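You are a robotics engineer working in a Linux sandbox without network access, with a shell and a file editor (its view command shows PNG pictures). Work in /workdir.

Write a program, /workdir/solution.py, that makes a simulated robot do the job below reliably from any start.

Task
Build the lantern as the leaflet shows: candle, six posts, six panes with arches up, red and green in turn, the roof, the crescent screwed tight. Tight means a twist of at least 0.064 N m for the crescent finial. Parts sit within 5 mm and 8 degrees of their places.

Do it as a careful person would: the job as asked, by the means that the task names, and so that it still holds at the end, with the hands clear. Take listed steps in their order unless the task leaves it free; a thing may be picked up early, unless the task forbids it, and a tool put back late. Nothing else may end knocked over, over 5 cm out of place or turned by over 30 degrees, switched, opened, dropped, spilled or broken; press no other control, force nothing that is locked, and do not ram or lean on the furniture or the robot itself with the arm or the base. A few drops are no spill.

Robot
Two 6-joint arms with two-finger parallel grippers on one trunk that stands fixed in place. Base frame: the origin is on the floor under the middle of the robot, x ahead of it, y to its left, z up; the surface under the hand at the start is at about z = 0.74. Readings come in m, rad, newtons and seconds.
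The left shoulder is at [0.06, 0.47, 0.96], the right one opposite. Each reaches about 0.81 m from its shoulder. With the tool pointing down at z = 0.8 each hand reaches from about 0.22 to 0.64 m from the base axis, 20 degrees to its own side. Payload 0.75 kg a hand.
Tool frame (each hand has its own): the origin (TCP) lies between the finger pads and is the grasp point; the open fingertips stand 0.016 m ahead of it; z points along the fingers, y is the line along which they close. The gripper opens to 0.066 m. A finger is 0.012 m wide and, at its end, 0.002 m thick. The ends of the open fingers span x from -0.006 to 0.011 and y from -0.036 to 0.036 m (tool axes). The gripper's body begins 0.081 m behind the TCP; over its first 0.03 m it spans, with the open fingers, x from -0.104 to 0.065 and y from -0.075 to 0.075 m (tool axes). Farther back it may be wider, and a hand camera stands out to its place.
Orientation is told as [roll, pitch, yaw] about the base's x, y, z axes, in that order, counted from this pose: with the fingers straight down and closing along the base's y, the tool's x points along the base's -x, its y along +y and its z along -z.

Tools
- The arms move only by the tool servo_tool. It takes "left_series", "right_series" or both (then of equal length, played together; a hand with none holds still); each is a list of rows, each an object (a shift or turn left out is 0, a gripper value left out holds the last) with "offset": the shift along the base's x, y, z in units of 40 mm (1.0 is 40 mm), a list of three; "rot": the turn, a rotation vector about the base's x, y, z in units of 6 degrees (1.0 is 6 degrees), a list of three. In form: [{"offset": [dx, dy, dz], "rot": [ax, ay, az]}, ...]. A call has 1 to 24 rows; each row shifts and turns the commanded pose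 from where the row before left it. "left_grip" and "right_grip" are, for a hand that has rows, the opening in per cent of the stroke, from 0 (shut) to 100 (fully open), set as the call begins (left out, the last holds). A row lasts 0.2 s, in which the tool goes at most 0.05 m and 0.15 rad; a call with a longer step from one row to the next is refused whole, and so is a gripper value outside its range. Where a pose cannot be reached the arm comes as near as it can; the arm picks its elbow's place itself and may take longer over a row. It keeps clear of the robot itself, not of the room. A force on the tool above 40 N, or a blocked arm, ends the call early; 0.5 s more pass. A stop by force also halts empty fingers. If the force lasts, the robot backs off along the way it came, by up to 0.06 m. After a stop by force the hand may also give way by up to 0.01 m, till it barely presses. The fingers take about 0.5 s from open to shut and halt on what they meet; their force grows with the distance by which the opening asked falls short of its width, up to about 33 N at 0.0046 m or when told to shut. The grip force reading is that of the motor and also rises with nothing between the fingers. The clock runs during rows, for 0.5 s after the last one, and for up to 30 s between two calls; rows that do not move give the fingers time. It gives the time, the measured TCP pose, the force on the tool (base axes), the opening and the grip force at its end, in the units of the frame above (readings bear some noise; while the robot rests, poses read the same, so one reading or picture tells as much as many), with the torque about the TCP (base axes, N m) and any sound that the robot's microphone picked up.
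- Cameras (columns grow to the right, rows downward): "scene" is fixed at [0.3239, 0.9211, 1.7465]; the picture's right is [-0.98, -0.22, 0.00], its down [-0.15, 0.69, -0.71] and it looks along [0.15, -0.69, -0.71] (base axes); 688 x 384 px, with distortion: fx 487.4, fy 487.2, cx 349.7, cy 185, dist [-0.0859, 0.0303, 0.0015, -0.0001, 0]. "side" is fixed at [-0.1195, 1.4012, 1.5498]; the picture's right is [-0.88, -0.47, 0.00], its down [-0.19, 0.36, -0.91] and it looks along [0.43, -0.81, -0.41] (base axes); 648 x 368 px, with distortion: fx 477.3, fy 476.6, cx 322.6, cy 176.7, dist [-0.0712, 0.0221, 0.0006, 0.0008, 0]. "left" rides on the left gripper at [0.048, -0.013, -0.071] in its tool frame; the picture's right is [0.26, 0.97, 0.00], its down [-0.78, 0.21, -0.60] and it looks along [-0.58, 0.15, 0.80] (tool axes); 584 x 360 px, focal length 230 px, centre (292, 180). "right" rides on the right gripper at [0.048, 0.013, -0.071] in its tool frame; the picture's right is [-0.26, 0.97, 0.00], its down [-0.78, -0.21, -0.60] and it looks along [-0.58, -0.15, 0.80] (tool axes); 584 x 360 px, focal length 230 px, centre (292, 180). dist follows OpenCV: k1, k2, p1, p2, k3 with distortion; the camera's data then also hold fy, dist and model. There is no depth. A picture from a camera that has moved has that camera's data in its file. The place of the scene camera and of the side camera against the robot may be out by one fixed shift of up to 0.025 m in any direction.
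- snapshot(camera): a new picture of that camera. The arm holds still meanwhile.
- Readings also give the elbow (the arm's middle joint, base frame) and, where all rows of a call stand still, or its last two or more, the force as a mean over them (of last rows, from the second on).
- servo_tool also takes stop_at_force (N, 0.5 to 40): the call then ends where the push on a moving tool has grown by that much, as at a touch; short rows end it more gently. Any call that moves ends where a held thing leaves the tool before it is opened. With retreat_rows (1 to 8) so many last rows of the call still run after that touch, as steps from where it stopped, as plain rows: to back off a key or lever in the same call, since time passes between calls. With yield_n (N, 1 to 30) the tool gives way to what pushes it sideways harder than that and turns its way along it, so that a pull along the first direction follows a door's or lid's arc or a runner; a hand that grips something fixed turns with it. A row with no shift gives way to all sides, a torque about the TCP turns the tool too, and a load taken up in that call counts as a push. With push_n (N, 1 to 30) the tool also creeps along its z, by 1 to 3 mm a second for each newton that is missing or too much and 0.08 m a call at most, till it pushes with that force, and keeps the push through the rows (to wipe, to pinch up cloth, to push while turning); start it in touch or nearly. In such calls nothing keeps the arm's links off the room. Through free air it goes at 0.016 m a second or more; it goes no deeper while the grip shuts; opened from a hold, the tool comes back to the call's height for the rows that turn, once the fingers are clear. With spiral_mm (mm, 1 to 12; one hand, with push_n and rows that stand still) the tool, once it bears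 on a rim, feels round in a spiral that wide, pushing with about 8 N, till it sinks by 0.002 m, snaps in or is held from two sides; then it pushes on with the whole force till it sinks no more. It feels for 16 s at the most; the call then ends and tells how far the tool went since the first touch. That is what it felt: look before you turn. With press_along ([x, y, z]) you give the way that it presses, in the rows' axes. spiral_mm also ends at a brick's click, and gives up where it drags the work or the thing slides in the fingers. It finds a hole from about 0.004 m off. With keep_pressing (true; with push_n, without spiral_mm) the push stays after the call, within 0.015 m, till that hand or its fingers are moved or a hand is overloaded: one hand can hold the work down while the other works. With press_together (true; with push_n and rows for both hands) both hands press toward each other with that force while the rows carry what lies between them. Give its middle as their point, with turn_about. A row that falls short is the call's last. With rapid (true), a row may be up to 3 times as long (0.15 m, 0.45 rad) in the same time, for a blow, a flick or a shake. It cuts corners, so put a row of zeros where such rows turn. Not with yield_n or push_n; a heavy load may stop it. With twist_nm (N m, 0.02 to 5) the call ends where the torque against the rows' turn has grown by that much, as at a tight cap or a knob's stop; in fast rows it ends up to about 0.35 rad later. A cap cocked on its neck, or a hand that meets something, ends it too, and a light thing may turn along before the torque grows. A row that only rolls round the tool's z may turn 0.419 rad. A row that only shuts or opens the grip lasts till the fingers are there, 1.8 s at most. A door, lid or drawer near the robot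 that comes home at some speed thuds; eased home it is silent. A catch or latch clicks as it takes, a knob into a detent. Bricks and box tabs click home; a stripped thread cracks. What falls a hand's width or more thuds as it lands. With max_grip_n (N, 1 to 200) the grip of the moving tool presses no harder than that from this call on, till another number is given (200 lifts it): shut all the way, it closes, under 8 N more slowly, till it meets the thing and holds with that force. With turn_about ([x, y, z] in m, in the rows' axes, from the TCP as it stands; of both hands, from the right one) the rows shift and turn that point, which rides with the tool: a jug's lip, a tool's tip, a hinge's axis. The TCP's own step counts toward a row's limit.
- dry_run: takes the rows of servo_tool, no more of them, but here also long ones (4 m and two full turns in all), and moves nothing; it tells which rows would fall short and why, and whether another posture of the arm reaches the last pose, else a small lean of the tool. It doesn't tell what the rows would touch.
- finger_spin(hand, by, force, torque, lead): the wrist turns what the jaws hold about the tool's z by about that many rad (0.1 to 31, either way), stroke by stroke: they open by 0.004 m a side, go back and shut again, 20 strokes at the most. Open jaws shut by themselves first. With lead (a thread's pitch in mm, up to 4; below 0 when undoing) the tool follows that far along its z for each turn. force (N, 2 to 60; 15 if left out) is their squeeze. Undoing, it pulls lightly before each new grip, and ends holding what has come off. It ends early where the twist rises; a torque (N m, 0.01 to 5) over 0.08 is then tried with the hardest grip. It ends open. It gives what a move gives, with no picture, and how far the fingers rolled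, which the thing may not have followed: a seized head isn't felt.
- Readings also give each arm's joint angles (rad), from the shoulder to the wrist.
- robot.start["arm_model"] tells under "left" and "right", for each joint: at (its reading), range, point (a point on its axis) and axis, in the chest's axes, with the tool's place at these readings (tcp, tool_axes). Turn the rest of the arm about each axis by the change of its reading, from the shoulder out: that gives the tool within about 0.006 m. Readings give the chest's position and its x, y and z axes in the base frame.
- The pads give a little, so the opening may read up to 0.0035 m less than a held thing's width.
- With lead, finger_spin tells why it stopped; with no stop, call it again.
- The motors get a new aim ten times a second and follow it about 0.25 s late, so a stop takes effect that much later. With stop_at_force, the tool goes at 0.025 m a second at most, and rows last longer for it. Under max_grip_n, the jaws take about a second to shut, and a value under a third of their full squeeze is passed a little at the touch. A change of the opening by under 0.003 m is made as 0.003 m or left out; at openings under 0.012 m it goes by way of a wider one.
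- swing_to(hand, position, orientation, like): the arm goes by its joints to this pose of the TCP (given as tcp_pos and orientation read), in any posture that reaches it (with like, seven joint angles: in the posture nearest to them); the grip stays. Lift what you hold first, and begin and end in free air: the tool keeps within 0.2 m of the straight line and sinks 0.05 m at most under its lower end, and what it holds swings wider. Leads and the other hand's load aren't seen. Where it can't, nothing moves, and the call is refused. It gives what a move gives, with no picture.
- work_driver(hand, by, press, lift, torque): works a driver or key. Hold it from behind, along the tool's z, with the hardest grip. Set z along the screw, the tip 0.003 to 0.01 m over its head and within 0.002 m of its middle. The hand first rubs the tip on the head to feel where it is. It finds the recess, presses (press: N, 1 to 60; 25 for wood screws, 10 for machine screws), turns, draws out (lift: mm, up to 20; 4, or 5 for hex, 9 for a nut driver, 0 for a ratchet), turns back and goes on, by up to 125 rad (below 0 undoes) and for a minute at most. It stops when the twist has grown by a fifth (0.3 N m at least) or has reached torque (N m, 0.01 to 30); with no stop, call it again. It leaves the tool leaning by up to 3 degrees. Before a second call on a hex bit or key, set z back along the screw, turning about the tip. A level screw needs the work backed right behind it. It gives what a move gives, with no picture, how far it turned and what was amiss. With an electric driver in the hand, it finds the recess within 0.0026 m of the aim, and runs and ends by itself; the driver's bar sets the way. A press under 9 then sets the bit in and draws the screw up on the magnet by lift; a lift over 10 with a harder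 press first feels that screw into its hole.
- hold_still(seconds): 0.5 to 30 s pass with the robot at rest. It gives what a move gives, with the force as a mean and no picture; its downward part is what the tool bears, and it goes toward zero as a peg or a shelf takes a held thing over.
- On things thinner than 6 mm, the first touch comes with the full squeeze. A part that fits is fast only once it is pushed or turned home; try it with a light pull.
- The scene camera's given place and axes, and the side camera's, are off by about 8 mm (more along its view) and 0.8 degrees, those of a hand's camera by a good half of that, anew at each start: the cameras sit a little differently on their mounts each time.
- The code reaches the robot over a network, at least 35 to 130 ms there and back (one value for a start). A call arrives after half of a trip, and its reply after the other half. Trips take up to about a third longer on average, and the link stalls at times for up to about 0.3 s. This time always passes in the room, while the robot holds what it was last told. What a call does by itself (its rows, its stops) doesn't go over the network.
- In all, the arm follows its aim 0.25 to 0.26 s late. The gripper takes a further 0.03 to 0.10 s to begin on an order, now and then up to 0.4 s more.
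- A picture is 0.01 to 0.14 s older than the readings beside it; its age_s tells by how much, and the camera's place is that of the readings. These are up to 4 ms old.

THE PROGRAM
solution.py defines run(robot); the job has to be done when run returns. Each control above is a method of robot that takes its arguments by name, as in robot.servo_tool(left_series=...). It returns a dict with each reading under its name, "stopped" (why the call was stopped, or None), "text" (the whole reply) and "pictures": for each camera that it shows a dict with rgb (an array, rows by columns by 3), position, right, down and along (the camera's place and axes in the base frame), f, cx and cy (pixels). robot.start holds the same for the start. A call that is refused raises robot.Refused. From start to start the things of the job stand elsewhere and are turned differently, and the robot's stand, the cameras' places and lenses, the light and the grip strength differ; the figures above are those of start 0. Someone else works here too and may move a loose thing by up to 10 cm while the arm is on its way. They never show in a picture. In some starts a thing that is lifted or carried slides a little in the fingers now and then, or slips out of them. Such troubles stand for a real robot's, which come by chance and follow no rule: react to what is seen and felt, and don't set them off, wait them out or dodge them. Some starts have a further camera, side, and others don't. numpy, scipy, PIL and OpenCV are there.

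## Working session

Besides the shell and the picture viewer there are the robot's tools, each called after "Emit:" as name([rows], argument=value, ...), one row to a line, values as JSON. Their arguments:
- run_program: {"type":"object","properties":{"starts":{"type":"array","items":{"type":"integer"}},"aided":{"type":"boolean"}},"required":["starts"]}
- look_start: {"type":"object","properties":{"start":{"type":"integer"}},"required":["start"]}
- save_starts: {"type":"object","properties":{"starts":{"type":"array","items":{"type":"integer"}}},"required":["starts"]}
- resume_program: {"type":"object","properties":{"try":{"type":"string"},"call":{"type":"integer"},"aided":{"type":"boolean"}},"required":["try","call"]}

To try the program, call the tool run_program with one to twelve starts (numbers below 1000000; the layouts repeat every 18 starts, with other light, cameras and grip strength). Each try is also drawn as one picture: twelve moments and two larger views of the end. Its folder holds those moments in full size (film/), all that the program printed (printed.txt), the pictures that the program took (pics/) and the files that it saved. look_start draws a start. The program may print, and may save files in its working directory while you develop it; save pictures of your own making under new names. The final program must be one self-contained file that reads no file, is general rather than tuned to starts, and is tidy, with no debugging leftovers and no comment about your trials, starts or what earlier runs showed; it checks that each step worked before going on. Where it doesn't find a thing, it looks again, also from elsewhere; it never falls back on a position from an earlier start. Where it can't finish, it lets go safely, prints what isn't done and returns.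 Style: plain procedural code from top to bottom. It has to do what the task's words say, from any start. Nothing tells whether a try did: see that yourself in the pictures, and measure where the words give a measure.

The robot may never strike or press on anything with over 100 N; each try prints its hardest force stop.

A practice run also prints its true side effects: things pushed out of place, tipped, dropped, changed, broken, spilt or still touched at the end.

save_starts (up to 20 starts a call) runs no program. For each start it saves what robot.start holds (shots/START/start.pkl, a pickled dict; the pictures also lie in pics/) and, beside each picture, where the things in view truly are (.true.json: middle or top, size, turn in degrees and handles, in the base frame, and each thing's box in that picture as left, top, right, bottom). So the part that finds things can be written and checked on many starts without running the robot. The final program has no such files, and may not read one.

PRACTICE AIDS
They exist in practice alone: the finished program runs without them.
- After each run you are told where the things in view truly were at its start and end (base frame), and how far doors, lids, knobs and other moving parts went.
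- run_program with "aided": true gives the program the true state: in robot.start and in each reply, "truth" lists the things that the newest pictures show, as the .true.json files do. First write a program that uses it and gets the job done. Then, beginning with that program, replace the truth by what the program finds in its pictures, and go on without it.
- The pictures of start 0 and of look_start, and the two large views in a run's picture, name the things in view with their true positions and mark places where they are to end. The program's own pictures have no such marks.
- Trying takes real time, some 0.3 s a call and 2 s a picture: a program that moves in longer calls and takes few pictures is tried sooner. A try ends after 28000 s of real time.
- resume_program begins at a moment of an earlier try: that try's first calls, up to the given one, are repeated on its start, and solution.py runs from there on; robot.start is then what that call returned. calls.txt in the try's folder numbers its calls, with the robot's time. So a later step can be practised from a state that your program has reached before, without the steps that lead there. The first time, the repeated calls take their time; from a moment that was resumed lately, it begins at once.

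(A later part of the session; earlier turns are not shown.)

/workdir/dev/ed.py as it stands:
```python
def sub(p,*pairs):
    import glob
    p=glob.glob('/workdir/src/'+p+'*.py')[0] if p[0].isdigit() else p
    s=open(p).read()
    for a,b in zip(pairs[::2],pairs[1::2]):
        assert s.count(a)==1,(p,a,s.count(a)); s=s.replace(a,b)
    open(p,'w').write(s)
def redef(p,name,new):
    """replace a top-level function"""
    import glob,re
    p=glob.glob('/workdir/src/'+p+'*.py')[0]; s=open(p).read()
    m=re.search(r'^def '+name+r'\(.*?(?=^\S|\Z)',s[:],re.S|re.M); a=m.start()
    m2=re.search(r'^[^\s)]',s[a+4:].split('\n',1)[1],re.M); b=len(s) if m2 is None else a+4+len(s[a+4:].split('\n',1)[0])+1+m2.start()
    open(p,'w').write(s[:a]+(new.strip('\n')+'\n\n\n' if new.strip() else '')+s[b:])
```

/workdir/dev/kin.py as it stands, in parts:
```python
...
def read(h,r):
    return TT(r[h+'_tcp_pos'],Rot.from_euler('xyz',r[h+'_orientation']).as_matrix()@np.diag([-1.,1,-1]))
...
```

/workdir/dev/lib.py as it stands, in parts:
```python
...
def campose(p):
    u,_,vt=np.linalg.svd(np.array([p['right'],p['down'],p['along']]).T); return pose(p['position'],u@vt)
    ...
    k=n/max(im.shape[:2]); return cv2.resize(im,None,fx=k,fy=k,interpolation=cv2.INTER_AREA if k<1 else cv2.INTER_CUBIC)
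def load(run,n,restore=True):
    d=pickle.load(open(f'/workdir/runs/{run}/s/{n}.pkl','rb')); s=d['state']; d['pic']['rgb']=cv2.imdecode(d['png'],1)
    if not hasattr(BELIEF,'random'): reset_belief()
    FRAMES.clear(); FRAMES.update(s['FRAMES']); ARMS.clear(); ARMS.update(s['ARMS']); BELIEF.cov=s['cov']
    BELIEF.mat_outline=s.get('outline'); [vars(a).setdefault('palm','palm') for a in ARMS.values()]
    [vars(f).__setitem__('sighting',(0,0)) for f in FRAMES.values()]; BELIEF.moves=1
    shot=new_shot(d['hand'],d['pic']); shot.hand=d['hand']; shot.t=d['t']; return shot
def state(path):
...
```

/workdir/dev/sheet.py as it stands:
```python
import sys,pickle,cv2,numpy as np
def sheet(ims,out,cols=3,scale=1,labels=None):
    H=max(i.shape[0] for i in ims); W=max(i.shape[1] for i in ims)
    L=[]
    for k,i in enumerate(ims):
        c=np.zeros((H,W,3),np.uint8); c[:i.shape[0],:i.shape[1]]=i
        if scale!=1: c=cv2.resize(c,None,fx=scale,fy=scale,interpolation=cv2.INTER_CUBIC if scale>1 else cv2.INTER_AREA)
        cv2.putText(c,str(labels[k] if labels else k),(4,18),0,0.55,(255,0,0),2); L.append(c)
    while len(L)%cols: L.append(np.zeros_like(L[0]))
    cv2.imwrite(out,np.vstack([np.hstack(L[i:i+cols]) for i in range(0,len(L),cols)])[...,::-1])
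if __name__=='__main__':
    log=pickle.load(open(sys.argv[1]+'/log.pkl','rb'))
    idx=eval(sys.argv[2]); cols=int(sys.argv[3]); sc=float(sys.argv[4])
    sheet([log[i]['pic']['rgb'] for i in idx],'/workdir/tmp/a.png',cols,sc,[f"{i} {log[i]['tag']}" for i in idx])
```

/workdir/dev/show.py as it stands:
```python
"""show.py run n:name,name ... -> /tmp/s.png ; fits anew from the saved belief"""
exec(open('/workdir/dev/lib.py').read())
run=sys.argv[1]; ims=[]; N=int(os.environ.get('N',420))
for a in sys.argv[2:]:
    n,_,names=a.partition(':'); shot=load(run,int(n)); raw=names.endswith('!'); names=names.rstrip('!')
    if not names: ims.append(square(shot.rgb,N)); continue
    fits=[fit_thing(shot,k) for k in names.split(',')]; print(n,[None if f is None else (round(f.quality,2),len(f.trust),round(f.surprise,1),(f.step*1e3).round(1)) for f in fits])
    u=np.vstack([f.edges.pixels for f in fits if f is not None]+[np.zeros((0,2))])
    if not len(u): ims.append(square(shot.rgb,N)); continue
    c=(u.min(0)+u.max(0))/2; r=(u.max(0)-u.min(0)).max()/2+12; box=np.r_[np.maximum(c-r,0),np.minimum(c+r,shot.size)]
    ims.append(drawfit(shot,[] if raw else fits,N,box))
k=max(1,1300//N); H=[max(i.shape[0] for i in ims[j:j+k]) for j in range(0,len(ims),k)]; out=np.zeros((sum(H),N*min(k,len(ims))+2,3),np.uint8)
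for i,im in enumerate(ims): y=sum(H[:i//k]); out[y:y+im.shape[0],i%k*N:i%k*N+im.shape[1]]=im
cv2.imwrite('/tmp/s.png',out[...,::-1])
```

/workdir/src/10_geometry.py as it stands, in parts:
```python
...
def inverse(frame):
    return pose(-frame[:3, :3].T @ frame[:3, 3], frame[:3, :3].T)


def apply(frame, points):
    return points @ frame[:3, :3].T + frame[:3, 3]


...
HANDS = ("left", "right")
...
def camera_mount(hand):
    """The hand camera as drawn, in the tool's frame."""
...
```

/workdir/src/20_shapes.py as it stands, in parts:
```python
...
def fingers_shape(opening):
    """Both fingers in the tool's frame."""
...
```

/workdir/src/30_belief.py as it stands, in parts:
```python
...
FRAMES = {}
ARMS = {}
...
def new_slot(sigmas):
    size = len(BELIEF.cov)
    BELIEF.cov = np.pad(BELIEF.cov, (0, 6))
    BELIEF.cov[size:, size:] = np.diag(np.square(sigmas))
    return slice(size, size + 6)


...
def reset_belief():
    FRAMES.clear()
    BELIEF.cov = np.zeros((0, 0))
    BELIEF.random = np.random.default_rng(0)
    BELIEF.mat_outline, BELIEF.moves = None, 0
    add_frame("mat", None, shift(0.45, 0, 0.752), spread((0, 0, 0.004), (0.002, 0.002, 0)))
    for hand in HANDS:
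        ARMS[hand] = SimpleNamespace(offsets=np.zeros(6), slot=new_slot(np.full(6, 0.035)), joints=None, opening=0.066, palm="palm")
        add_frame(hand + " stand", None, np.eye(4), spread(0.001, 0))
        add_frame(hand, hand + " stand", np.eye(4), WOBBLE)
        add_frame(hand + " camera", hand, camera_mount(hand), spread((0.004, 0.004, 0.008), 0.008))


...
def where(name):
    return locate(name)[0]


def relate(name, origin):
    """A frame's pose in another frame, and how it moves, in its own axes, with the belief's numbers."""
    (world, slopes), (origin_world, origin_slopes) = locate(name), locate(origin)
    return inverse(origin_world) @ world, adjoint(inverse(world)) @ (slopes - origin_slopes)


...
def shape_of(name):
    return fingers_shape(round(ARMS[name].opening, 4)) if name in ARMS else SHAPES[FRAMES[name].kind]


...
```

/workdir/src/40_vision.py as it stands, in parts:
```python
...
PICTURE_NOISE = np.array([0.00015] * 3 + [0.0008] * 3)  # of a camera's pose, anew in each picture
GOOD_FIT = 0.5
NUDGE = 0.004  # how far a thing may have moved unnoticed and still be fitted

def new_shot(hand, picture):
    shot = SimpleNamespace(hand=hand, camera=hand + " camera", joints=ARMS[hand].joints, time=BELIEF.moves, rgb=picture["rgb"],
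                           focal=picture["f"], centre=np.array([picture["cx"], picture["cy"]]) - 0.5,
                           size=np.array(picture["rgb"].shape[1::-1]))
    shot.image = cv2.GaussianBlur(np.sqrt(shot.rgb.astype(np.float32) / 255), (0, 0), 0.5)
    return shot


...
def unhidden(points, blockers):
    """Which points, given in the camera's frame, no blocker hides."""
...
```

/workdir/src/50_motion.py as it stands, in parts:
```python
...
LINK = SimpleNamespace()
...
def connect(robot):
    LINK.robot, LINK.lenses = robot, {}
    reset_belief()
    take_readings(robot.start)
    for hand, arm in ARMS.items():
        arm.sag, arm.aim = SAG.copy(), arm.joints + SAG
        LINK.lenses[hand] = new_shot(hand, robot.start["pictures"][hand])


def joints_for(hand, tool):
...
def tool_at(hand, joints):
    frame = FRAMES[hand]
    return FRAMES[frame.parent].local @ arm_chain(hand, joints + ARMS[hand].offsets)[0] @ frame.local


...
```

```bash
cd /workdir; for s in 36 39 41 54 59 72 75 77; do echo == $s; grep -E "mode|true|\|" runs/035_start$s/log.txt | cut -c1-260; done; cat runs/035_start57/log.txt | head -30
```

```text
== 36
[  79.0 c39] mode 2 lean 0.6003983442590725 [-0.73  0.89  1.15  0.37  0.6  -0.75]
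[  92.7 c50] hover [-0.12  1.14  9.55] [ 6.62 12.64] [2.4, -2.8, 3.3] true [-1.  1.  8.] 1
[  93.8 c52] z 0.006 [-0.19  0.03  6.4 ] [6.52 3.98] [0.2, -1.4, 3.9] true [-1.  0.  5.] 1
[  95.0 c54] z 0.002 [ 1.09 -0.87  5.58] [ 6.56 -7.48] [-8.9, 7.5, 5.5] true [1. 0. 4.] 1
[  96.1 c56] z -0.001 [ 1.46 -1.12  5.3 ] [ 8.38 -8.48] [-10.5, 9.1, 7.4] true [1. 0. 4.] 1
[  97.2 c58]   r 0.001 a 0.0 [ 1.65 -1.21  5.09] [ 8.32 -8.4 ] [-8.1, 5.8, 8.5] true [ 1. -1.  4.] 1
[  98.2 c60]   r 0.001 a 1.6 [ 1.07 -0.56  2.3 ] [  9.74 -12.45] [5.7, -7.4, 8.2] true [0. 0. 1.] 1
[  99.4 c62]   r 0.001 a 3.1 [ 1.05 -0.75  1.9 ] [ 9.52 -5.72] [-12.7, 12.2, 6.5] true [0. 0. 1.] 1
[ 100.5 c64]   r 0.001 a 4.7 [ 1.07 -0.7   1.61] [10.22 -4.2 ] [-14.3, 13.4, 6.7] true [0. 0. 1.] 1
[ 104.4 c70] released [ 1.26 -0.49  1.58] [10.43  2.16] [11.8, -9.5, -5.0] true [-1.  0.  1.] 1
== 39
[  81.5 c41] mode 2 lean 0.5994448392001199 [ 0.89  0.84  1.26 -0.44  0.55  0.68]
[  96.5 c52] hover [ 0.82  0.32 13.38] [-0.08  5.51] [-0.9, -1.8, 2.6] true [ 1.  0. 13.] 1
[  97.8 c54] z 0.006 [-0.42 -0.88  6.02] [-1.19  1.19] [0.0, 1.1, 4.3] true [ 0. -1.  6.] 0
[  98.8 c56] z 0.002 [0.48 0.6  4.73] [1.91 0.1 ] [-11.2, -13.5, 4.6] true [0. 0. 4.] 0
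[  99.9 c58] z -0.001 [0.75 1.23 3.28] [4.05 6.31] [1.3, 1.7, 7.0] true [0. 1. 3.] 1
[ 100.9 c60]   r 0.001 a 0.0 [0.9  1.36 2.94] [2.3  1.37] [-14.0, -15.9, 7.5] true [0. 0. 2.] 0
[ 102.1 c62]   r 0.001 a 1.6 [0.78 1.13 2.63] [5.16 0.33] [0.4, 1.0, 6.6] true [0. 0. 2.] 0
[ 103.2 c64]   r 0.001 a 3.1 [0.4  0.96 0.86] [1.96 4.05] [2.1, 5.2, 5.2] true [0. 0. 0.] 0
[ 104.2 c66]   r 0.001 a 4.7 [0.53 0.87 0.45] [3.1  3.89] [2.1, 5.7, 7.4] true [0. 0. 0.] 0
[ 108.7 c72] released [-0.03  0.59  0.5 ] [-3.76 -2.48] [9.2, 9.5, -5.1] true [ 0. -1.  0.] 0
== 41
[  78.2 c38] mode 2 lean 0.5887158543178671 [-0.75  0.96  1.02 -0.19  0.65  0.35]
[  93.1 c49] hover [-0.08  0.1  10.17] [2.36 4.98] [-14.0, 12.1, 1.3] true [-1.  1. 10.] 0
[  94.2 c51] z 0.006 [0.17 0.32 5.53] [0.47 0.03] [-1.5, 1.7, 5.3] true [0. 1. 5.] 0
[  95.2 c53] z 0.002 [ 0.68 -0.28  3.95] [ 5.25 -1.48] [-0.8, 2.2, 6.2] true [0. 0. 4.] 0
[  96.3 c55] z -0.001 [ 1.29 -1.24  2.48] [ 6.91 -3.97] [-5.7, 4.3, 6.2] true [0. 0. 2.] 0
[  97.3 c57]   r 0.001 a 0.0 [ 1.52 -1.48  1.81] [ 3.87 -4.95] [-13.6, 10.8, 5.5] true [1. 0. 1.] 0
[  98.4 c59]   r 0.001 a 1.6 [ 0.95 -0.51  0.33] [ 6.58 -8.92] [15.9, -16.5, -2.9] true [0. 1. 0.] 0
[  99.5 c61]   r 0.001 a 3.1 [ 0.89 -0.28  0.49] [10.27 -4.19] [-10.0, 8.2, 2.1] true [0. 0. 0.] 0
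[ 100.5 c63]   r 0.001 a 4.7 [ 0.92 -0.62  0.36] [5.63 0.94] [-5.0, 6.3, 4.5] true [0. 0. 0.] 0
[ 105.0 c69] released [ 0.61 -0.81  0.41] [-1.34  3.59] [14.0, -13.5, -4.4] true [0. 0. 0.] 0
== 54
[  86.6 c41] mode 3 lean 0.5928240017900966 [-0.73  0.88  1.16  0.36  0.59 -0.74]
[ 100.7 c51] hover [ 0.12 -0.22  9.74] [4.37 1.33] [3.9, -2.9, 3.1] true [0. 0. 8.] 1
[ 101.8 c53] z 0.006 [ 0.03 -0.73  6.13] [5.98 0.37] [-1.3, 0.6, 4.5] true [0. 0. 5.] 1
[ 102.9 c55] z 0.002 [ 0.19 -1.28  4.71] [ 5.51 -5.1 ] [-5.9, 4.7, 6.2] true [0. 0. 3.] 1
[ 104.1 c57] z -0.001 [ 0.73 -1.15  3.99] [ 3.38 -4.95] [-12.3, 9.6, 6.7] true [0. 0. 3.] 1
[ 121.8 c58] time_s: 121.8 | left_tcp_pos: [0.5627, 0.0759, 0.8005] | left_orientation: [-0.099, -0.604, -0.21] | left_ft_force: [5.9, -8.3, 7.4] | left_mean force: [-1.3, -1.11, 8.96] | left_moment: [-0.14, -0.03, -0.1] | left_gripper_width: 0.0365 | left_gra
[ 121.8 c59] push 6 [ 1.97 -0.57  0.24] [ 24.72 -34.13] [5.9, -8.3, 7.4] true [0. 1. 0.] 1
[ 126.4 c66] released [ 0.73 -0.49  1.65] [  3.28 -12.99] [7.3, -5.7, -4.7] true [0. 0. 0.] 1
== 59
[  76.0 c38] mode 3 lean 0.5895205007249986 [-0.75  0.95  1.03 -0.18  0.65  0.34]
[  91.3 c49] hover [-0.35 -0.25 10.3 ] [ 2.43 -5.15] [3.9, -4.8, 1.6] true [-1.  1. 10.] 0
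[  92.3 c51] z 0.006 [-0.26  0.4   7.45] [1.2  2.69] [-7.5, 7.4, 2.7] true [-1.  2.  7.] 0
[  93.3 c53] z 0.002 [ 0.81 -0.29  5.58] [5.29 0.2 ] [-10.8, 10.7, 5.1] true [0. 1. 5.] 0
[  94.4 c55] z -0.001 [ 0.92 -0.57  3.88] [6.94 1.27] [-9.8, 9.1, 5.7] true [0. 1. 3.] 0
[ 112.0 c56] time_s: 112.0 | left_tcp_pos: [0.5267, 0.007, 0.7975] | left_orientation: [0.002, -0.574, -0.913] | left_ft_force: [-7.4, 3.4, 10.7] | left_mean force: [-1.46, -0.89, 9.03] | left_moment: [0.01, 0.1, -0.03] | left_gripper_width: 0.0366 | left_gras
[ 112.0 c57] push 6 [ 2.01 -1.91  0.57] [ 28.5  -14.12] [-7.4, 3.4, 10.7] true [1. 0. 0.] 1
[ 116.8 c64] released [ 1.2  -1.33  0.7 ] [-6.73 -2.43] [12.7, -12.7, -3.1] true [1. 0. 0.] 1
== 72
[  76.1 c39] mode 4 lean 0.5942907914619423 [-0.73  0.89  1.15  0.36  0.6  -0.74]
[  86.4 c47] hover [-0.02  0.18 13.04] [3.31 0.49] [-11.2, 7.8, 3.1] true [ 0.  1. 12.] 0
[  87.8 c49] z 0.006 [ 0.19 -0.5   7.11] [2.98 0.4 ] [-6.6, 5.7, 3.1] true [0. 0. 6.] 0
[  88.8 c51] z 0.002 [ 0.65 -0.36  4.75] [-0.15 -5.73] [3.4, -4.5, 5.9] true [0. 0. 4.] 1
[  89.9 c53] z -0.001 [ 1.28 -1.07  4.14] [ 6.91 -2.79] [-10.1, 10.3, 5.9] true [ 1. -1.  3.] 1
[  92.2 c54] time_s: 92.2 | left_tcp_pos: [0.5634, 0.0727, 0.804] | left_orientation: [-0.072, -0.562, -0.22] | left_ft_force: [-9.2, 8.5, 9.2] | left_mean force: [-9.24, 7.73, 8.88] | left_moment: [0.31, 0.41, 0.13] | left_gripper_width: 0.0365 | left_grasp_f
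[  92.2 c55] push 6 [ 1.73 -1.42  3.75] [ 8.69 -3.7 ] [-9.2, 8.5, 9.2] true [0. 0. 3.] 0
[  94.4 c56] time_s: 94.4 | left_tcp_pos: [0.5648, 0.0723, 0.8012] | left_orientation: [-0.073, -0.571, -0.218] | left_ft_force: [-12.3, 10.2, 14.4] | left_mean force: [-10.0, 8.36, 13.37] | left_moment: [0.43, 0.34, 0.12] | left_gripper_width: 0.0365 | left_g
[  94.4 c57] push 12 [ 3.33 -2.1   1.02] [16.21 -8.62] [-12.3, 10.2, 14.4] true [1. 0. 1.] 2
[  98.7 c64] released [ 1.34 -1.24  1.56] [-30.   22.3] [10.7, -9.9, -5.1] true [ 1. -1.  1.] 2
== 75
[  79.1 c38] mode 4 lean 0.5994803957426403 [ 0.89  0.84  1.26 -0.43  0.55  0.67]
[  92.4 c48] hover [-0.08 -0.24 13.48] [ 2.23 -0.42] [-1.9, -3.6, 2.3] true [-1.  0. 12.] 1
[  93.6 c50] z 0.006 [0.56 0.69 6.46] [-1.67 -2.12] [-4.2, -5.6, 3.7] true [0. 1. 5.] 1
[  94.6 c52] z 0.002 [0.84 0.37 4.97] [-1.66  0.36] [0.0, -0.1, 6.1] true [0. 1. 3.] 0
[  95.8 c54] z -0.001 [1.02 0.6  3.77] [2.13 1.53] [0.6, 1.0, 7.2] true [0. 0. 2.] 1
[  98.0 c55] time_s: 98.0 | left_tcp_pos: [0.521, 0.0801, 0.9008] | left_orientation: [0.447, -0.78, -2.344] | left_ft_force: [-5.9, 3.9, 1.5] | left_mean force: [-6.38, 3.44, 1.86] | left_moment: [0.11, 0.0, -0.03] | left_gripper_width: 0.0659 | left_grasp_fo
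[  98.0 c56] push 6 [1.4  0.89 1.78] [5.07 1.72] [-4.0, -4.6, 10.4] true [1. 0. 0.] 0
[ 102.6 c63] released [ 0.53 -0.02  1.79] [-9.46 -6.43] [10.6, 12.1, -5.5] true [0. 0. 0.] 0
== 77
[  83.2 c41] mode 4 lean 0.5903240404157248 [-0.75  0.95  1.03 -0.19  0.64  0.34]
[  98.7 c51] hover [ 0.14 -0.1  11.8 ] [-2.47  3.22] [-13.7, 11.5, 2.3] true [-1.  1. 11.] 0
[ 100.0 c53] z 0.006 [0.04 0.42 7.03] [-0.86 -0.63] [1.8, -1.1, 4.6] true [-1.  2.  6.] 0
[ 101.2 c55] z 0.002 [ 0.69 -0.54  5.97] [ 3.07 -1.68] [0.1, 0.5, 7.8] true [-1.  1.  5.] 1
[ 102.3 c57] z -0.001 [ 1.04 -1.02  5.08] [ 6.2 -0.2] [0.6, -0.9, 7.2] true [0. 1. 4.] 1
[ 104.7 c58] time_s: 104.7 | left_tcp_pos: [0.5266, 0.0067, 0.7992] | left_orientation: [0.007, -0.552, -0.977] | left_ft_force: [-2.7, 2.5, 9.4] | left_mean force: [-0.65, 0.5, 8.56] | left_moment: [0.31, 0.25, -0.05] | left_gripper_width: 0.0367 | left_grasp
[ 104.7 c59] push 6 [ 1.83 -1.59  3.73] [12.49 -1.23] [-2.7, 2.5, 9.4] true [0. 0. 3.] 1
[ 107.0 c60] time_s: 107.0 | left_tcp_pos: [0.5272, 0.0058, 0.7963] | left_orientation: [0.005, -0.558, -0.972] | left_ft_force: [-4.8, 5.2, 15.8] | left_mean force: [-4.7, 4.64, 13.02] | left_moment: [0.28, 0.37, -0.07] | left_gripper_width: 0.0367 | left_gra
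[ 107.0 c61] push 12 [ 2.62 -2.62  0.88] [16.91 -5.41] [-4.8, 5.2, 15.8] true [ 1. -1.  0.] 0
[ 111.8 c68] released [ 1.62 -2.5   1.02] [-8.11 -1.25] [13.6, -13.2, -3.6] true [ 1. -1.  0.] 0
[   6.1 c4]   shot 3 left left 0.85/146/s0.9
[   6.1 c4] detect base 0
[   9.5 c6] detect base 0
[  12.8 c8] detect base 0
[  18.5 c10]   shot 6 left left 0.84/146/s0.3
[  18.5 c10] detect base 0
[  21.7 c12] detect base 0
[  24.6 c14] detect base 0
[  27.8 c16]   shot 9 left left 0.62/146/s0.8
[  27.8 c16] detect base 0
[  30.2 c18] detect base 0
[  34.7 c20] detect base 0
[  37.2 c22]   shot 12 left left 0.80/146/s0.5
[  37.2 c22] detect base 0
[  41.4 c24] detect base 0
[  46.0 c26] detect base 0
[  49.7 c27] Traceback (most recent call last):
  File "solution.py", line 2249, in g
    try: f(robot)
         ~^^^^^^^
  File "solution.py", line 2279, in run
    survey(); seat=shift(z=BASE_FLOOR); name,goal=get_hold(['candle'],[where('base')@seat]); hand=FRAMES[name].parent; goal=inverse(where('base'))@goal
    ~~~~~~^^
  File "solution.py", line 1398, in survey
    shots = [shot for hand in HANDS for shot in calibrate(hand)]
                                                ~~~~~~~~~^^^^^^
  File "solution.py", line 1375, in calibrate
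    raise Trouble(f"the {hand} hand's camera does not find the base")
<run_path>.Trouble: the left hand's camera does not find the base
```

```bash
cd /workdir; N=430 python3 dev/show.py 035_start57 3 4 5 6 7 8
```

```text
(no output)
```

View /tmp/s.png

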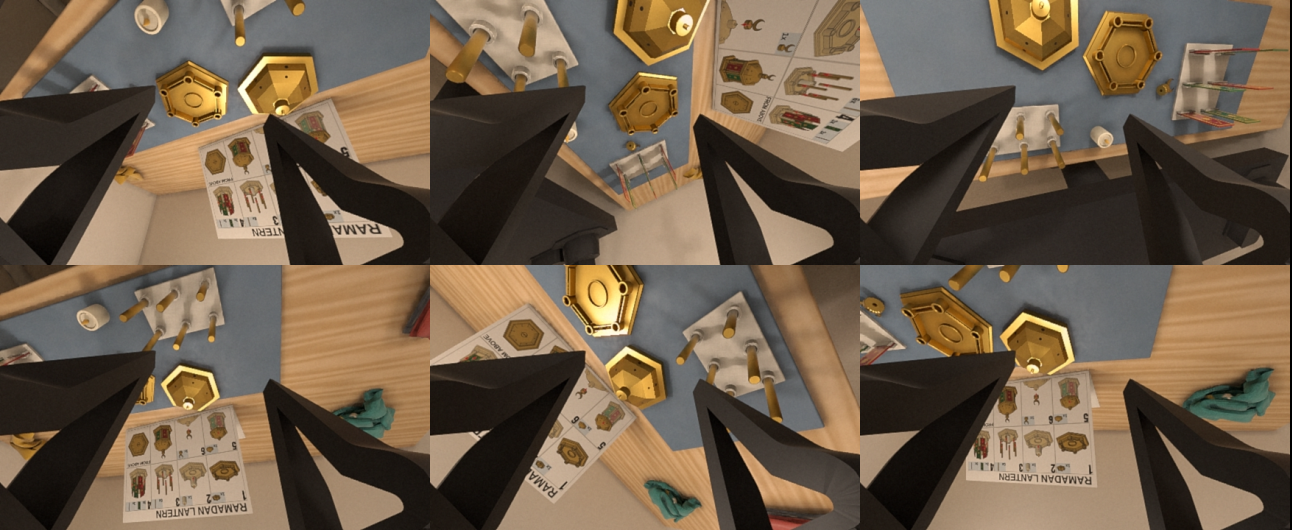

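Emit:
save_starts(starts=[100,101,102,103,104,105,106,107,108,109,110,111,112,113,114,115,116,117,118,119])

```text
shots/100: start.pkl, pics/000_scene.true.json, pics/000_right.true.json, pics/000_left.true.json, pics/000_side.true.json
shots/101: start.pkl, pics/000_scene.true.json, pics/000_right.true.json, pics/000_left.true.json, pics/000_side.true.json
shots/102: start.pkl, pics/000_scene.true.json, pics/000_right.true.json, pics/000_left.true.json, pics/000_side.true.json
shots/103: start.pkl, pics/000_scene.true.json, pics/000_right.true.json, pics/000_left.true.json, pics/000_side.true.json
shots/104: start.pkl, pics/000_scene.true.json, pics/000_right.true.json, pics/000_left.true.json, pics/000_side.true.json
shots/105: start.pkl, pics/000_scene.true.json, pics/000_right.true.json, pics/000_left.true.json, pics/000_side.true.json
shots/106: start.pkl, pics/000_scene.true.json, pics/000_right.true.json, pics/000_left.true.json, pics/000_side.true.json
shots/107: start.pkl, pics/000_scene.true.json, pics/000_right.true.json, pics/000_left.true.json, pics/000_side.true.json
shots/108: start.pkl, pics/000_scene.true.json, pics/000_right.true.json, pics/000_left.true.json, pics/000_side.true.json
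shots/109: start.pkl, pics/000_scene.true.json, pics/000_right.true.json, pics/000_left.true.json, pics/000_side.true.json
shots/110: start.pkl, pics/000_scene.true.json, pics/000_right.true.json, pics/000_left.true.json, pics/000_side.true.json
shots/111: start.pkl, pics/000_scene.true.json, pics/000_right.true.json, pics/000_left.true.json, pics/000_side.true.json
shots/112: start.pkl, pics/000_scene.true.json, pics/000_right.true.json, pics/000_left.true.json, pics/000_side.true.json
shots/113: start.pkl, pics/000_scene.true.json, pics/000_right.true.json, pics/000_left.true.json, pics/000_side.true.json
shots/114: start.pkl, pics/000_scene.true.json, pics/000_right.true.json, pics/000_left.true.json, pics/000_side.true.json
shots/115: start.pkl, pics/000_scene.true.json, pics/000_right.true.json, pics/000_left.true.json, pics/000_side.true.json
shots/116: start.pkl, pics/000_scene.true.json, pics/000_right.true.json, pics/000_left.true.json, pics/000_side.true.json
shots/117: start.pkl, pics/000_scene.true.json, pics/000_right.true.json, pics/000_left.true.json, pics/000_side.true.json
shots/118: start.pkl, pics/000_scene.true.json, pics/000_right.true.json, pics/000_left.true.json, pics/000_side.true.json
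shots/119: start.pkl, pics/000_scene.true.json, pics/000_right.true.json, pics/000_left.true.json, pics/000_side.true.json
```

Emit:
save_starts(starts=[120,121,122,123,124,125,126,127,128,129,130,131,132,133,134,135,136,137,57,139])

```text
shots/120: start.pkl, pics/000_scene.true.json, pics/000_right.true.json, pics/000_left.true.json, pics/000_side.true.json
shots/121: start.pkl, pics/000_scene.true.json, pics/000_right.true.json, pics/000_left.true.json, pics/000_side.true.json
shots/122: start.pkl, pics/000_scene.true.json, pics/000_right.true.json, pics/000_left.true.json, pics/000_side.true.json
shots/123: start.pkl, pics/000_scene.true.json, pics/000_right.true.json, pics/000_left.true.json, pics/000_side.true.json
shots/124: start.pkl, pics/000_scene.true.json, pics/000_right.true.json, pics/000_left.true.json, pics/000_side.true.json
shots/125: start.pkl, pics/000_scene.true.json, pics/000_right.true.json, pics/000_left.true.json, pics/000_side.true.json
shots/126: start.pkl, pics/000_scene.true.json, pics/000_right.true.json, pics/000_left.true.json, pics/000_side.true.json
shots/127: start.pkl, pics/000_scene.true.json, pics/000_right.true.json, pics/000_left.true.json, pics/000_side.true.json
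shots/128: start.pkl, pics/000_scene.true.json, pics/000_right.true.json, pics/000_left.true.json, pics/000_side.true.json
shots/129: start.pkl, pics/000_scene.true.json, pics/000_right.true.json, pics/000_left.true.json, pics/000_side.true.json
shots/130: start.pkl, pics/000_scene.true.json, pics/000_right.true.json, pics/000_left.true.json, pics/000_side.true.json
shots/131: start.pkl, pics/000_scene.true.json, pics/000_right.true.json, pics/000_left.true.json, pics/000_side.true.json
shots/132: start.pkl, pics/000_scene.true.json, pics/000_right.true.json, pics/000_left.true.json, pics/000_side.true.json
shots/133: start.pkl, pics/000_scene.true.json, pics/000_right.true.json, pics/000_left.true.json, pics/000_side.true.json
shots/134: start.pkl, pics/000_scene.true.json, pics/000_right.true.json, pics/000_left.true.json, pics/000_side.true.json
shots/135: start.pkl, pics/000_scene.true.json, pics/000_right.true.json, pics/000_left.true.json, pics/000_side.true.json
shots/136: start.pkl, pics/000_scene.true.json, pics/000_right.true.json, pics/000_left.true.json, pics/000_side.true.json
shots/137: start.pkl, pics/000_scene.true.json, pics/000_right.true.json, pics/000_left.true.json, pics/000_side.true.json
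shots/57: start.pkl, pics/000_scene.true.json, pics/000_right.true.json, pics/000_left.true.json, pics/000_side.true.json
shots/139: start.pkl, pics/000_scene.true.json, pics/000_right.true.json, pics/000_left.true.json, pics/000_side.true.json
```

```bash
cd /workdir; cat runs/034_start29/log.txt | sed -n 20,70p | cut -c1-220; cat runs/034_start29/calls.txt | sed -n 28,50p | cut -c1-200
```

```text
[  50.1 c28] detect post rack 0.63
[  50.1 c28] detect pane rack 0.56
[  50.1 c28] detect candle 0.77
[  50.1 c28] detect crescent 0.79
[  50.1 c28] endings candle {'left': [0.7, 0.74, 0.86], 'right': []}
[  61.9 c30]   shot 15 left candle 0.72/96/s2.3
[  61.9 c30] pick candle left lean 0.78 [-3.89 -6.74 39.54] [-1.03  0.95  1.18  0.57  1.63  0.64]
[  66.4 c32]   shot 16 left candle 0.74/95/s2.5
[  69.9 c35] at grip candle [-1.61 -0.29  0.9   3.54  3.3   1.84]
[  71.3 c36] gripped 36.6 37.4
[  72.9 c38]   shot 17 left candle 0.64/70/s0.6
[  72.9 c39] STOPPED servo_tool stopped in row 6 (left hand): the held thing left the tool; the commanded pose is now the measured one
[  76.5 c40] Traceback (most recent call last):
  File "solution.py", line 2248, in g
    try: f(robot)
         ~^^^^^^^
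  File "solution.py", line 2279, in run
    bring_over(name,'base',shift(z=.025)@goal); hover(name,'base',shift(z=.011)@goal,.0005)
    ~~~~~~~~~~^^^^^^^^^^^^^^^^^^^^^^^^^^^^^^^^
  File "solution.py", line 1717, in bring_over
    travel(hand, joints_for(hand, tool_for(name, support, place)))
    ~~~~~~^^^^^^^^^^^^^^^^^^^^^^^^^^^^^^^^^^^^^^^^^^^^^^^^^^^^^^^^
  File "solution.py", line 1123, in travel
    follow(hand, path, opening=opening)
    ~~~~~~^^^^^^^^^^^^^^^^^^^^^^^^^^^^^
  File "solution.py", line 914, in follow
    servo(hand, rows + [{}], **options)
    ~~~~~^^^^^^^^^^^^^^^^^^^^^^^^^^^^^^
  File "solution.py", line 2256, in servo
    try: _servo(hand,rows,opening,**o)
         ~~~~~~^^^^^^^^^^^^^^^^^^^^^^^
  File "solution.py", line 898, in servo
    raise Trouble(reason)
<run_path>.Trouble: stopped in row 6 (left hand): the held thing left the tool; the commanded pose is now the measured one

28 50.1 s servo_tool
29 61.9 s servo_tool
30 62.0 s snapshot
31 66.4 s servo_tool
32 66.5 s snapshot
33 67.5 s servo_tool
34 68.9 s servo_tool
35 69.9 s servo_tool
36 71.3 s servo_tool
37 72.9 s servo_tool
38 73.0 s snapshot
39 75.8 s servo_tool
40 76.5 s swing_to
```

```bash
cd /workdir; cat > dev/c4.py <<'EOF'
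exec(open('/workdir/dev/lib.py').read())
rows=[]; ims=[]
for d in sorted(glob.glob('/workdir/shots/*'),key=lambda d:int(d.split('/')[-1])):
    s=pickle.load(open(d+'/start.pkl','rb'))
    for h in HANDS:
        p=s['pictures'][h]; im=np.sqrt(p['rgb'].astype(np.float32)/255); im=cv2.GaussianBlur(im,(0,0),1)
        reset_belief(); ARMS[h].joints=np.zeros(6); sh=new_shot(h,p); mount=camera_mount(h)
        # finger pixels
        u=np.stack(np.meshgrid(np.arange(4,580,6),np.arange(4,356,6)),-1).reshape(-1,2); P=np.c_[(u-sh.centre)/sh.focal,np.ones(len(u))]*.3
        fin=~unhidden(P,[(fingers_shape(.066),inverse(mount),-.003)]); c=im[u[:,1],u[:,0]]
        C=campose(p); W=apply(C,P)-C[:3,3]; W=C[:3,3]+W*((.752-C[2,3])/W[:,2:]); 
        free=unhidden(P,[(fingers_shape(.066),inverse(mount),.004)])
        b=(c[:,2]-c[:,0])/(c[:,2]+c[:,0]+.3); dark=fin&(c.mean(1)<.45)
        k=free&(b>np.percentile(b[free],93))&(b<np.percentile(b[free],97))
        rows.append((int(d.split('/')[-1]),h,np.percentile(b[free],95),np.median(b[dark]),np.median(c[k],0),np.median(c[dark],0),np.percentile(b[free],20))); ims.append(p['rgb'])
o=np.argsort([r[2] for r in rows])
for i in list(o[:8])+list(o[len(o)//2-2:len(o)//2+2])+list(o[-6:]): print(*[np.round(x,3) if not isinstance(x,str) else x for x in rows[i]])
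A=np.array([[r[2],r[3],r[6]] for r in rows]); print('diff to fingers',np.percentile(A[:,0]-A[:,1],[0,5,50,95,100]),'to table',np.percentile(A[:,0]-A[:,2],[0,5,50,95,100]))
br=np.argsort([r[4].mean() for r in rows])
sel=list(o[:4])+list(o[-4:])+list(br[:4])+list(br[-4:])
cv2.imwrite('/tmp/s.png',np.vstack([np.hstack([cv2.resize(ims[i],(325,200),interpolation=cv2.INTER_AREA) for i in sel[k:k+4]]) for k in range(0,16,4)])[...,::-1])
print([(rows[i][0],rows[i][1],rows[i][4].round(2)) for i in sel[8:]])
EOF
python3 dev/c4.py
```

```text
57 left 0.012 -0.082 [0.666 0.677 0.685] [0.341 0.306 0.264] -0.145
135 left 0.015 -0.078 [0.645 0.66  0.668] [0.351 0.319 0.281] -0.125
125 left 0.015 -0.074 [0.654 0.663 0.678] [0.327 0.296 0.266] -0.127
121 right 0.016 -0.067 [0.666 0.683 0.693] [0.353 0.32  0.282] -0.139
124 left 0.017 -0.076 [0.664 0.671 0.691] [0.342 0.305 0.275] -0.117
139 right 0.02 -0.061 [0.733 0.757 0.769] [0.41  0.377 0.337] -0.13
17 right 0.021 -0.055 [0.708 0.734 0.744] [0.39  0.365 0.329] -0.122
137 left 0.022 -0.06 [0.636 0.661 0.671] [0.338 0.315 0.282] -0.117
100 right 0.036 -0.04 [0.655 0.692 0.716] [0.358 0.338 0.312] -0.114
131 right 0.036 -0.048 [0.692 0.728 0.755] [0.379 0.355 0.321] -0.117
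133 left 0.036 -0.055 [0.658 0.698 0.719] [0.343 0.325 0.293] -0.111
122 right 0.037 -0.041 [0.633 0.667 0.692] [0.327 0.307 0.283] -0.114
114 right 0.052 -0.021 [0.627 0.677 0.712] [0.337 0.327 0.308] -0.105
13 left 0.053 -0.028 [0.662 0.714 0.753] [0.348 0.34  0.321] -0.086
106 left 0.053 -0.028 [0.658 0.718 0.748] [0.326 0.322 0.296] -0.078
108 left 0.055 -0.019 [0.636 0.695 0.729] [0.333 0.334 0.321] -0.083
120 right 0.062 -0.007 [0.692 0.759 0.804] [0.37  0.367 0.353] -0.087
128 left 0.102 0.022 [0.579 0.68  0.744] [0.285 0.313 0.309] -0.058
diff to fingers [0.0686 0.0722 0.082  0.0931 0.0947] to table [0.1301 0.1345 0.146  0.1576 0.1606]
[(112, 'left', array([0.58, 0.61, 0.62], dtype=float32)), (122, 'left', array([0.58, 0.61, 0.63], dtype=float32)), (15, 'left', array([0.59, 0.61, 0.63], dtype=float32)), (6, 'left', array([0.58, 0.62, 0.64], dtype=float32)), (107, 'right', array([0.72, 0.77, 0.8 ], dtype=float32)), (16, 'left', array([0.73, 0.76, 0.8 ], dtype=float32)), (7, 'right', array([0.73, 0.77, 0.8 ], dtype=float32)), (102, 'left', array([0.73, 0.77, 0.8 ], dtype=float32))]
```

View /tmp/s.png

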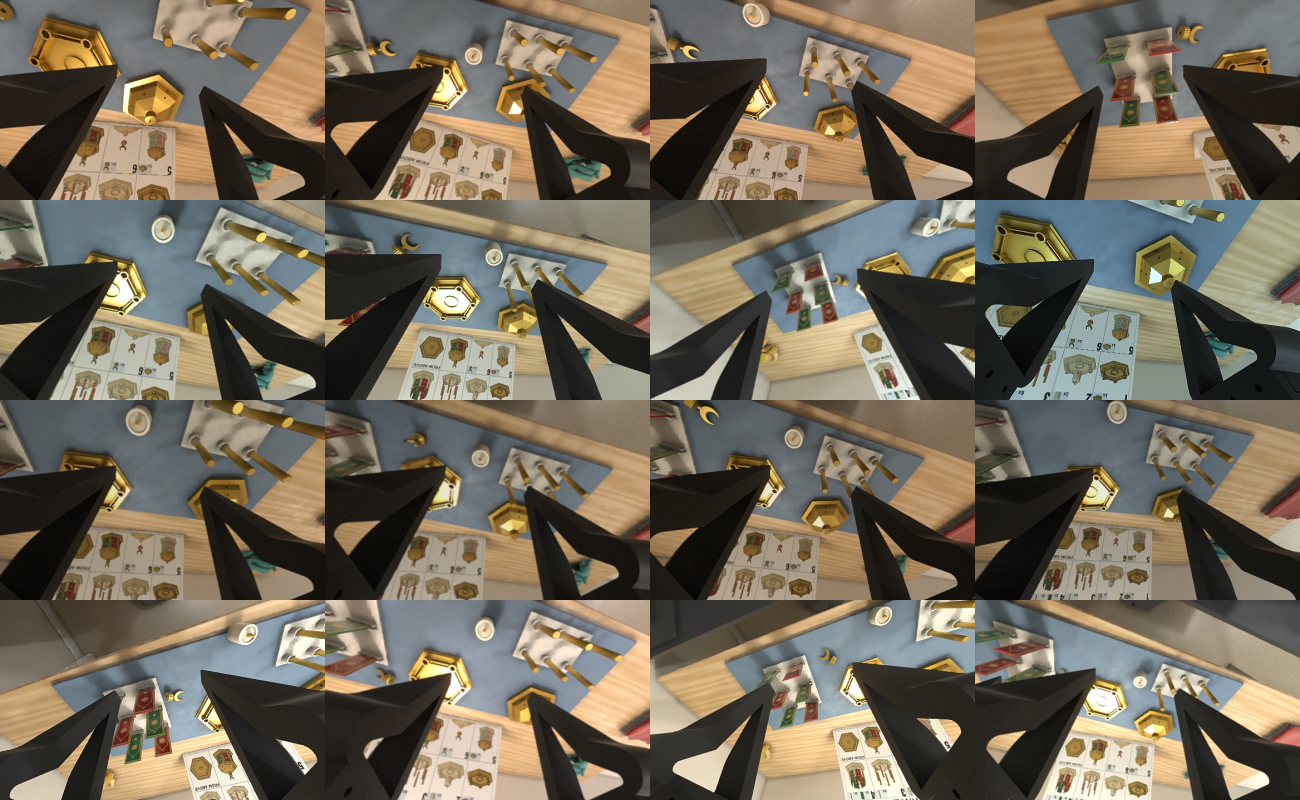

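```bash
cd /workdir; python3 - <<'EOF'
exec(open('dev/ed.py').read())
sub('40','''    shot.image = cv2.GaussianBlur(np.sqrt(shot.rgb.astype(np.float32) / 255), (0, 0), 0.5)
    return shot
''','''    shot.image = cv2.GaussianBlur(np.sqrt(shot.rgb.astype(np.float32) / 255), (0, 0), 0.5) * ARMS[hand].gains
    return shot


def white_balance(shot):
    """The gains that take a camera's colour cast out, judged by its own open fingers."""
    pixels = np.mgrid[0:shot.size[0]:6, 0:shot.size[1]:6].reshape(2, -1).T
    rays = np.c_[(pixels - shot.centre) / shot.focal, np.ones(len(pixels))]
    on_fingers = ~unhidden(rays, [(shape_of(shot.hand), relate(shot.hand, shot.camera)[0], -0.003)])
    gains = FINGER_COLOUR / np.median(shot.image[pixels[on_fingers, 1], pixels[on_fingers, 0]], axis=0)
    return (gains / gains.mean()).astype(np.float32)
''','''GOOD_FIT = 0.5
''','''FINGER_COLOUR = np.array([0.35, 0.33, 0.3])
GOOD_FIT = 0.5
''')
sub('30','''ARMS[hand] = SimpleNamespace(offsets=np.zeros(6), slot=new_slot(np.full(6, 0.035)), joints=None, opening=0.066, palm="palm")''',
'''ARMS[hand] = SimpleNamespace(offsets=np.zeros(6), slot=new_slot(np.full(6, 0.035)), joints=None, palm="palm", gains=1)''')
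sub('50','''        LINK.lenses[hand] = new_shot(hand, robot.start["pictures"][hand])
''','''        LINK.lenses[hand] = new_shot(hand, robot.start["pictures"][hand])
        arm.gains = white_balance(LINK.lenses[hand])
''')
s=open('dev/lib.py').read()
s=s.replace("""    shot=new_shot(d['hand'],d['pic']);""","""    for h,n0 in (('left',1),('right',2)):
        if not hasattr(ARMS[h],'gains') or n0>=n:
            ARMS[h].gains=1
            if (run,h) not in GAINS:
                d0=pickle.load(open(f'/workdir/runs/{run}/s/{n0}.pkl','rb')); d0['pic']['rgb']=cv2.imdecode(d0['png'],1); o=ARMS[h].opening; ARMS[h].opening=.066
                GAINS[run,h]=white_balance(new_shot(h,d0['pic'])); ARMS[h].opening=o
            ARMS[h].gains=GAINS[run,h]
    shot=new_shot(d['hand'],d['pic']);""").replace("def load(","GAINS={}\ndef load(")
open('dev/lib.py','w').write(s)
EOF
cat > dev/c5.py <<'EOF'
exec(open('/workdir/dev/lib.py').read())
ims=[]
for run in sys.argv[1:]:
    shots=[load(run,n) for n in range(3,15)]; last=load(run,15 if os.path.exists(f'/workdir/runs/{run}/s/15.pkl') else 14)
    for sh in shots[:12:6]:
        sh.mat=inverse(tool_at(sh.hand,sh.joints)@FRAMES[sh.camera].local)@where('mat')
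        r,_,b=np.moveaxis(cv2.GaussianBlur(sh.image,(0,0),.8),2,0); bl=(b-r)/(b+r+.3)
        ims.append(cv2.resize(cv2.applyColorMap(np.clip((bl+.06)/.12*255,0,255).astype(np.uint8),cv2.COLORMAP_JET),(325,200)))
        print(run,sh.hand,GAINS[run,sh.hand],np.percentile(bl,[80,90,97]))
cv2.imwrite('/tmp/s.png',np.vstack([np.hstack(ims[k:k+4]) for k in range(0,len(ims),4)]))
EOF
python3 dev/c5.py 035_start57 035_start36 035_start39 033_start17 033_start3 033_start10 034_start29 035_start72
```

```text
035_start57 left [0.962  1.0019 1.036 ] [0.0333 0.0397 0.0425]
035_start57 left [0.962  1.0019 1.036 ] [-0.0199  0.033   0.0402]
035_start36 left [0.9976 0.9993 1.0031] [-0.0207  0.0348  0.0404]
035_start36 right [0.9805 1.0048 1.0147] [-0.0223  0.0381  0.0418]
035_start39 left [1.0132 0.9996 0.9872] [0.0252 0.0317 0.0347]
035_start39 right [0.9939 1.0057 1.0005] [-0.027   0.0325  0.0364]
033_start17 left [1.0046 1.0016 0.9938] [-0.0327  0.0294  0.0339]
033_start17 right [0.9959 1.0018 1.0023] [-0.032   0.0237  0.0273]
033_start3 left [1.0137 1.0047 0.9816] [0.023  0.0289 0.0318]
033_start3 right [0.9979 0.9986 1.0035] [-0.0231  0.0353  0.0396]
033_start10 left [0.9799 1.0048 1.0153] [0.0288 0.0357 0.0379]
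033_start10 right [0.991 1.002 1.007] [-0.0255  0.0373  0.0404]
034_start29 left [1.0197 1.0036 0.9767] [-0.0344  0.0192  0.0253]
034_start29 right [1.0303 1.0118 0.9579] [-0.035   0.0127  0.0167]
035_start72 left [0.9979 1.0014 1.0007] [-0.0248  0.0306  0.0355]
035_start72 right [0.9959 1.0004 1.0037] [-0.0235  0.0349  0.039 ]
```

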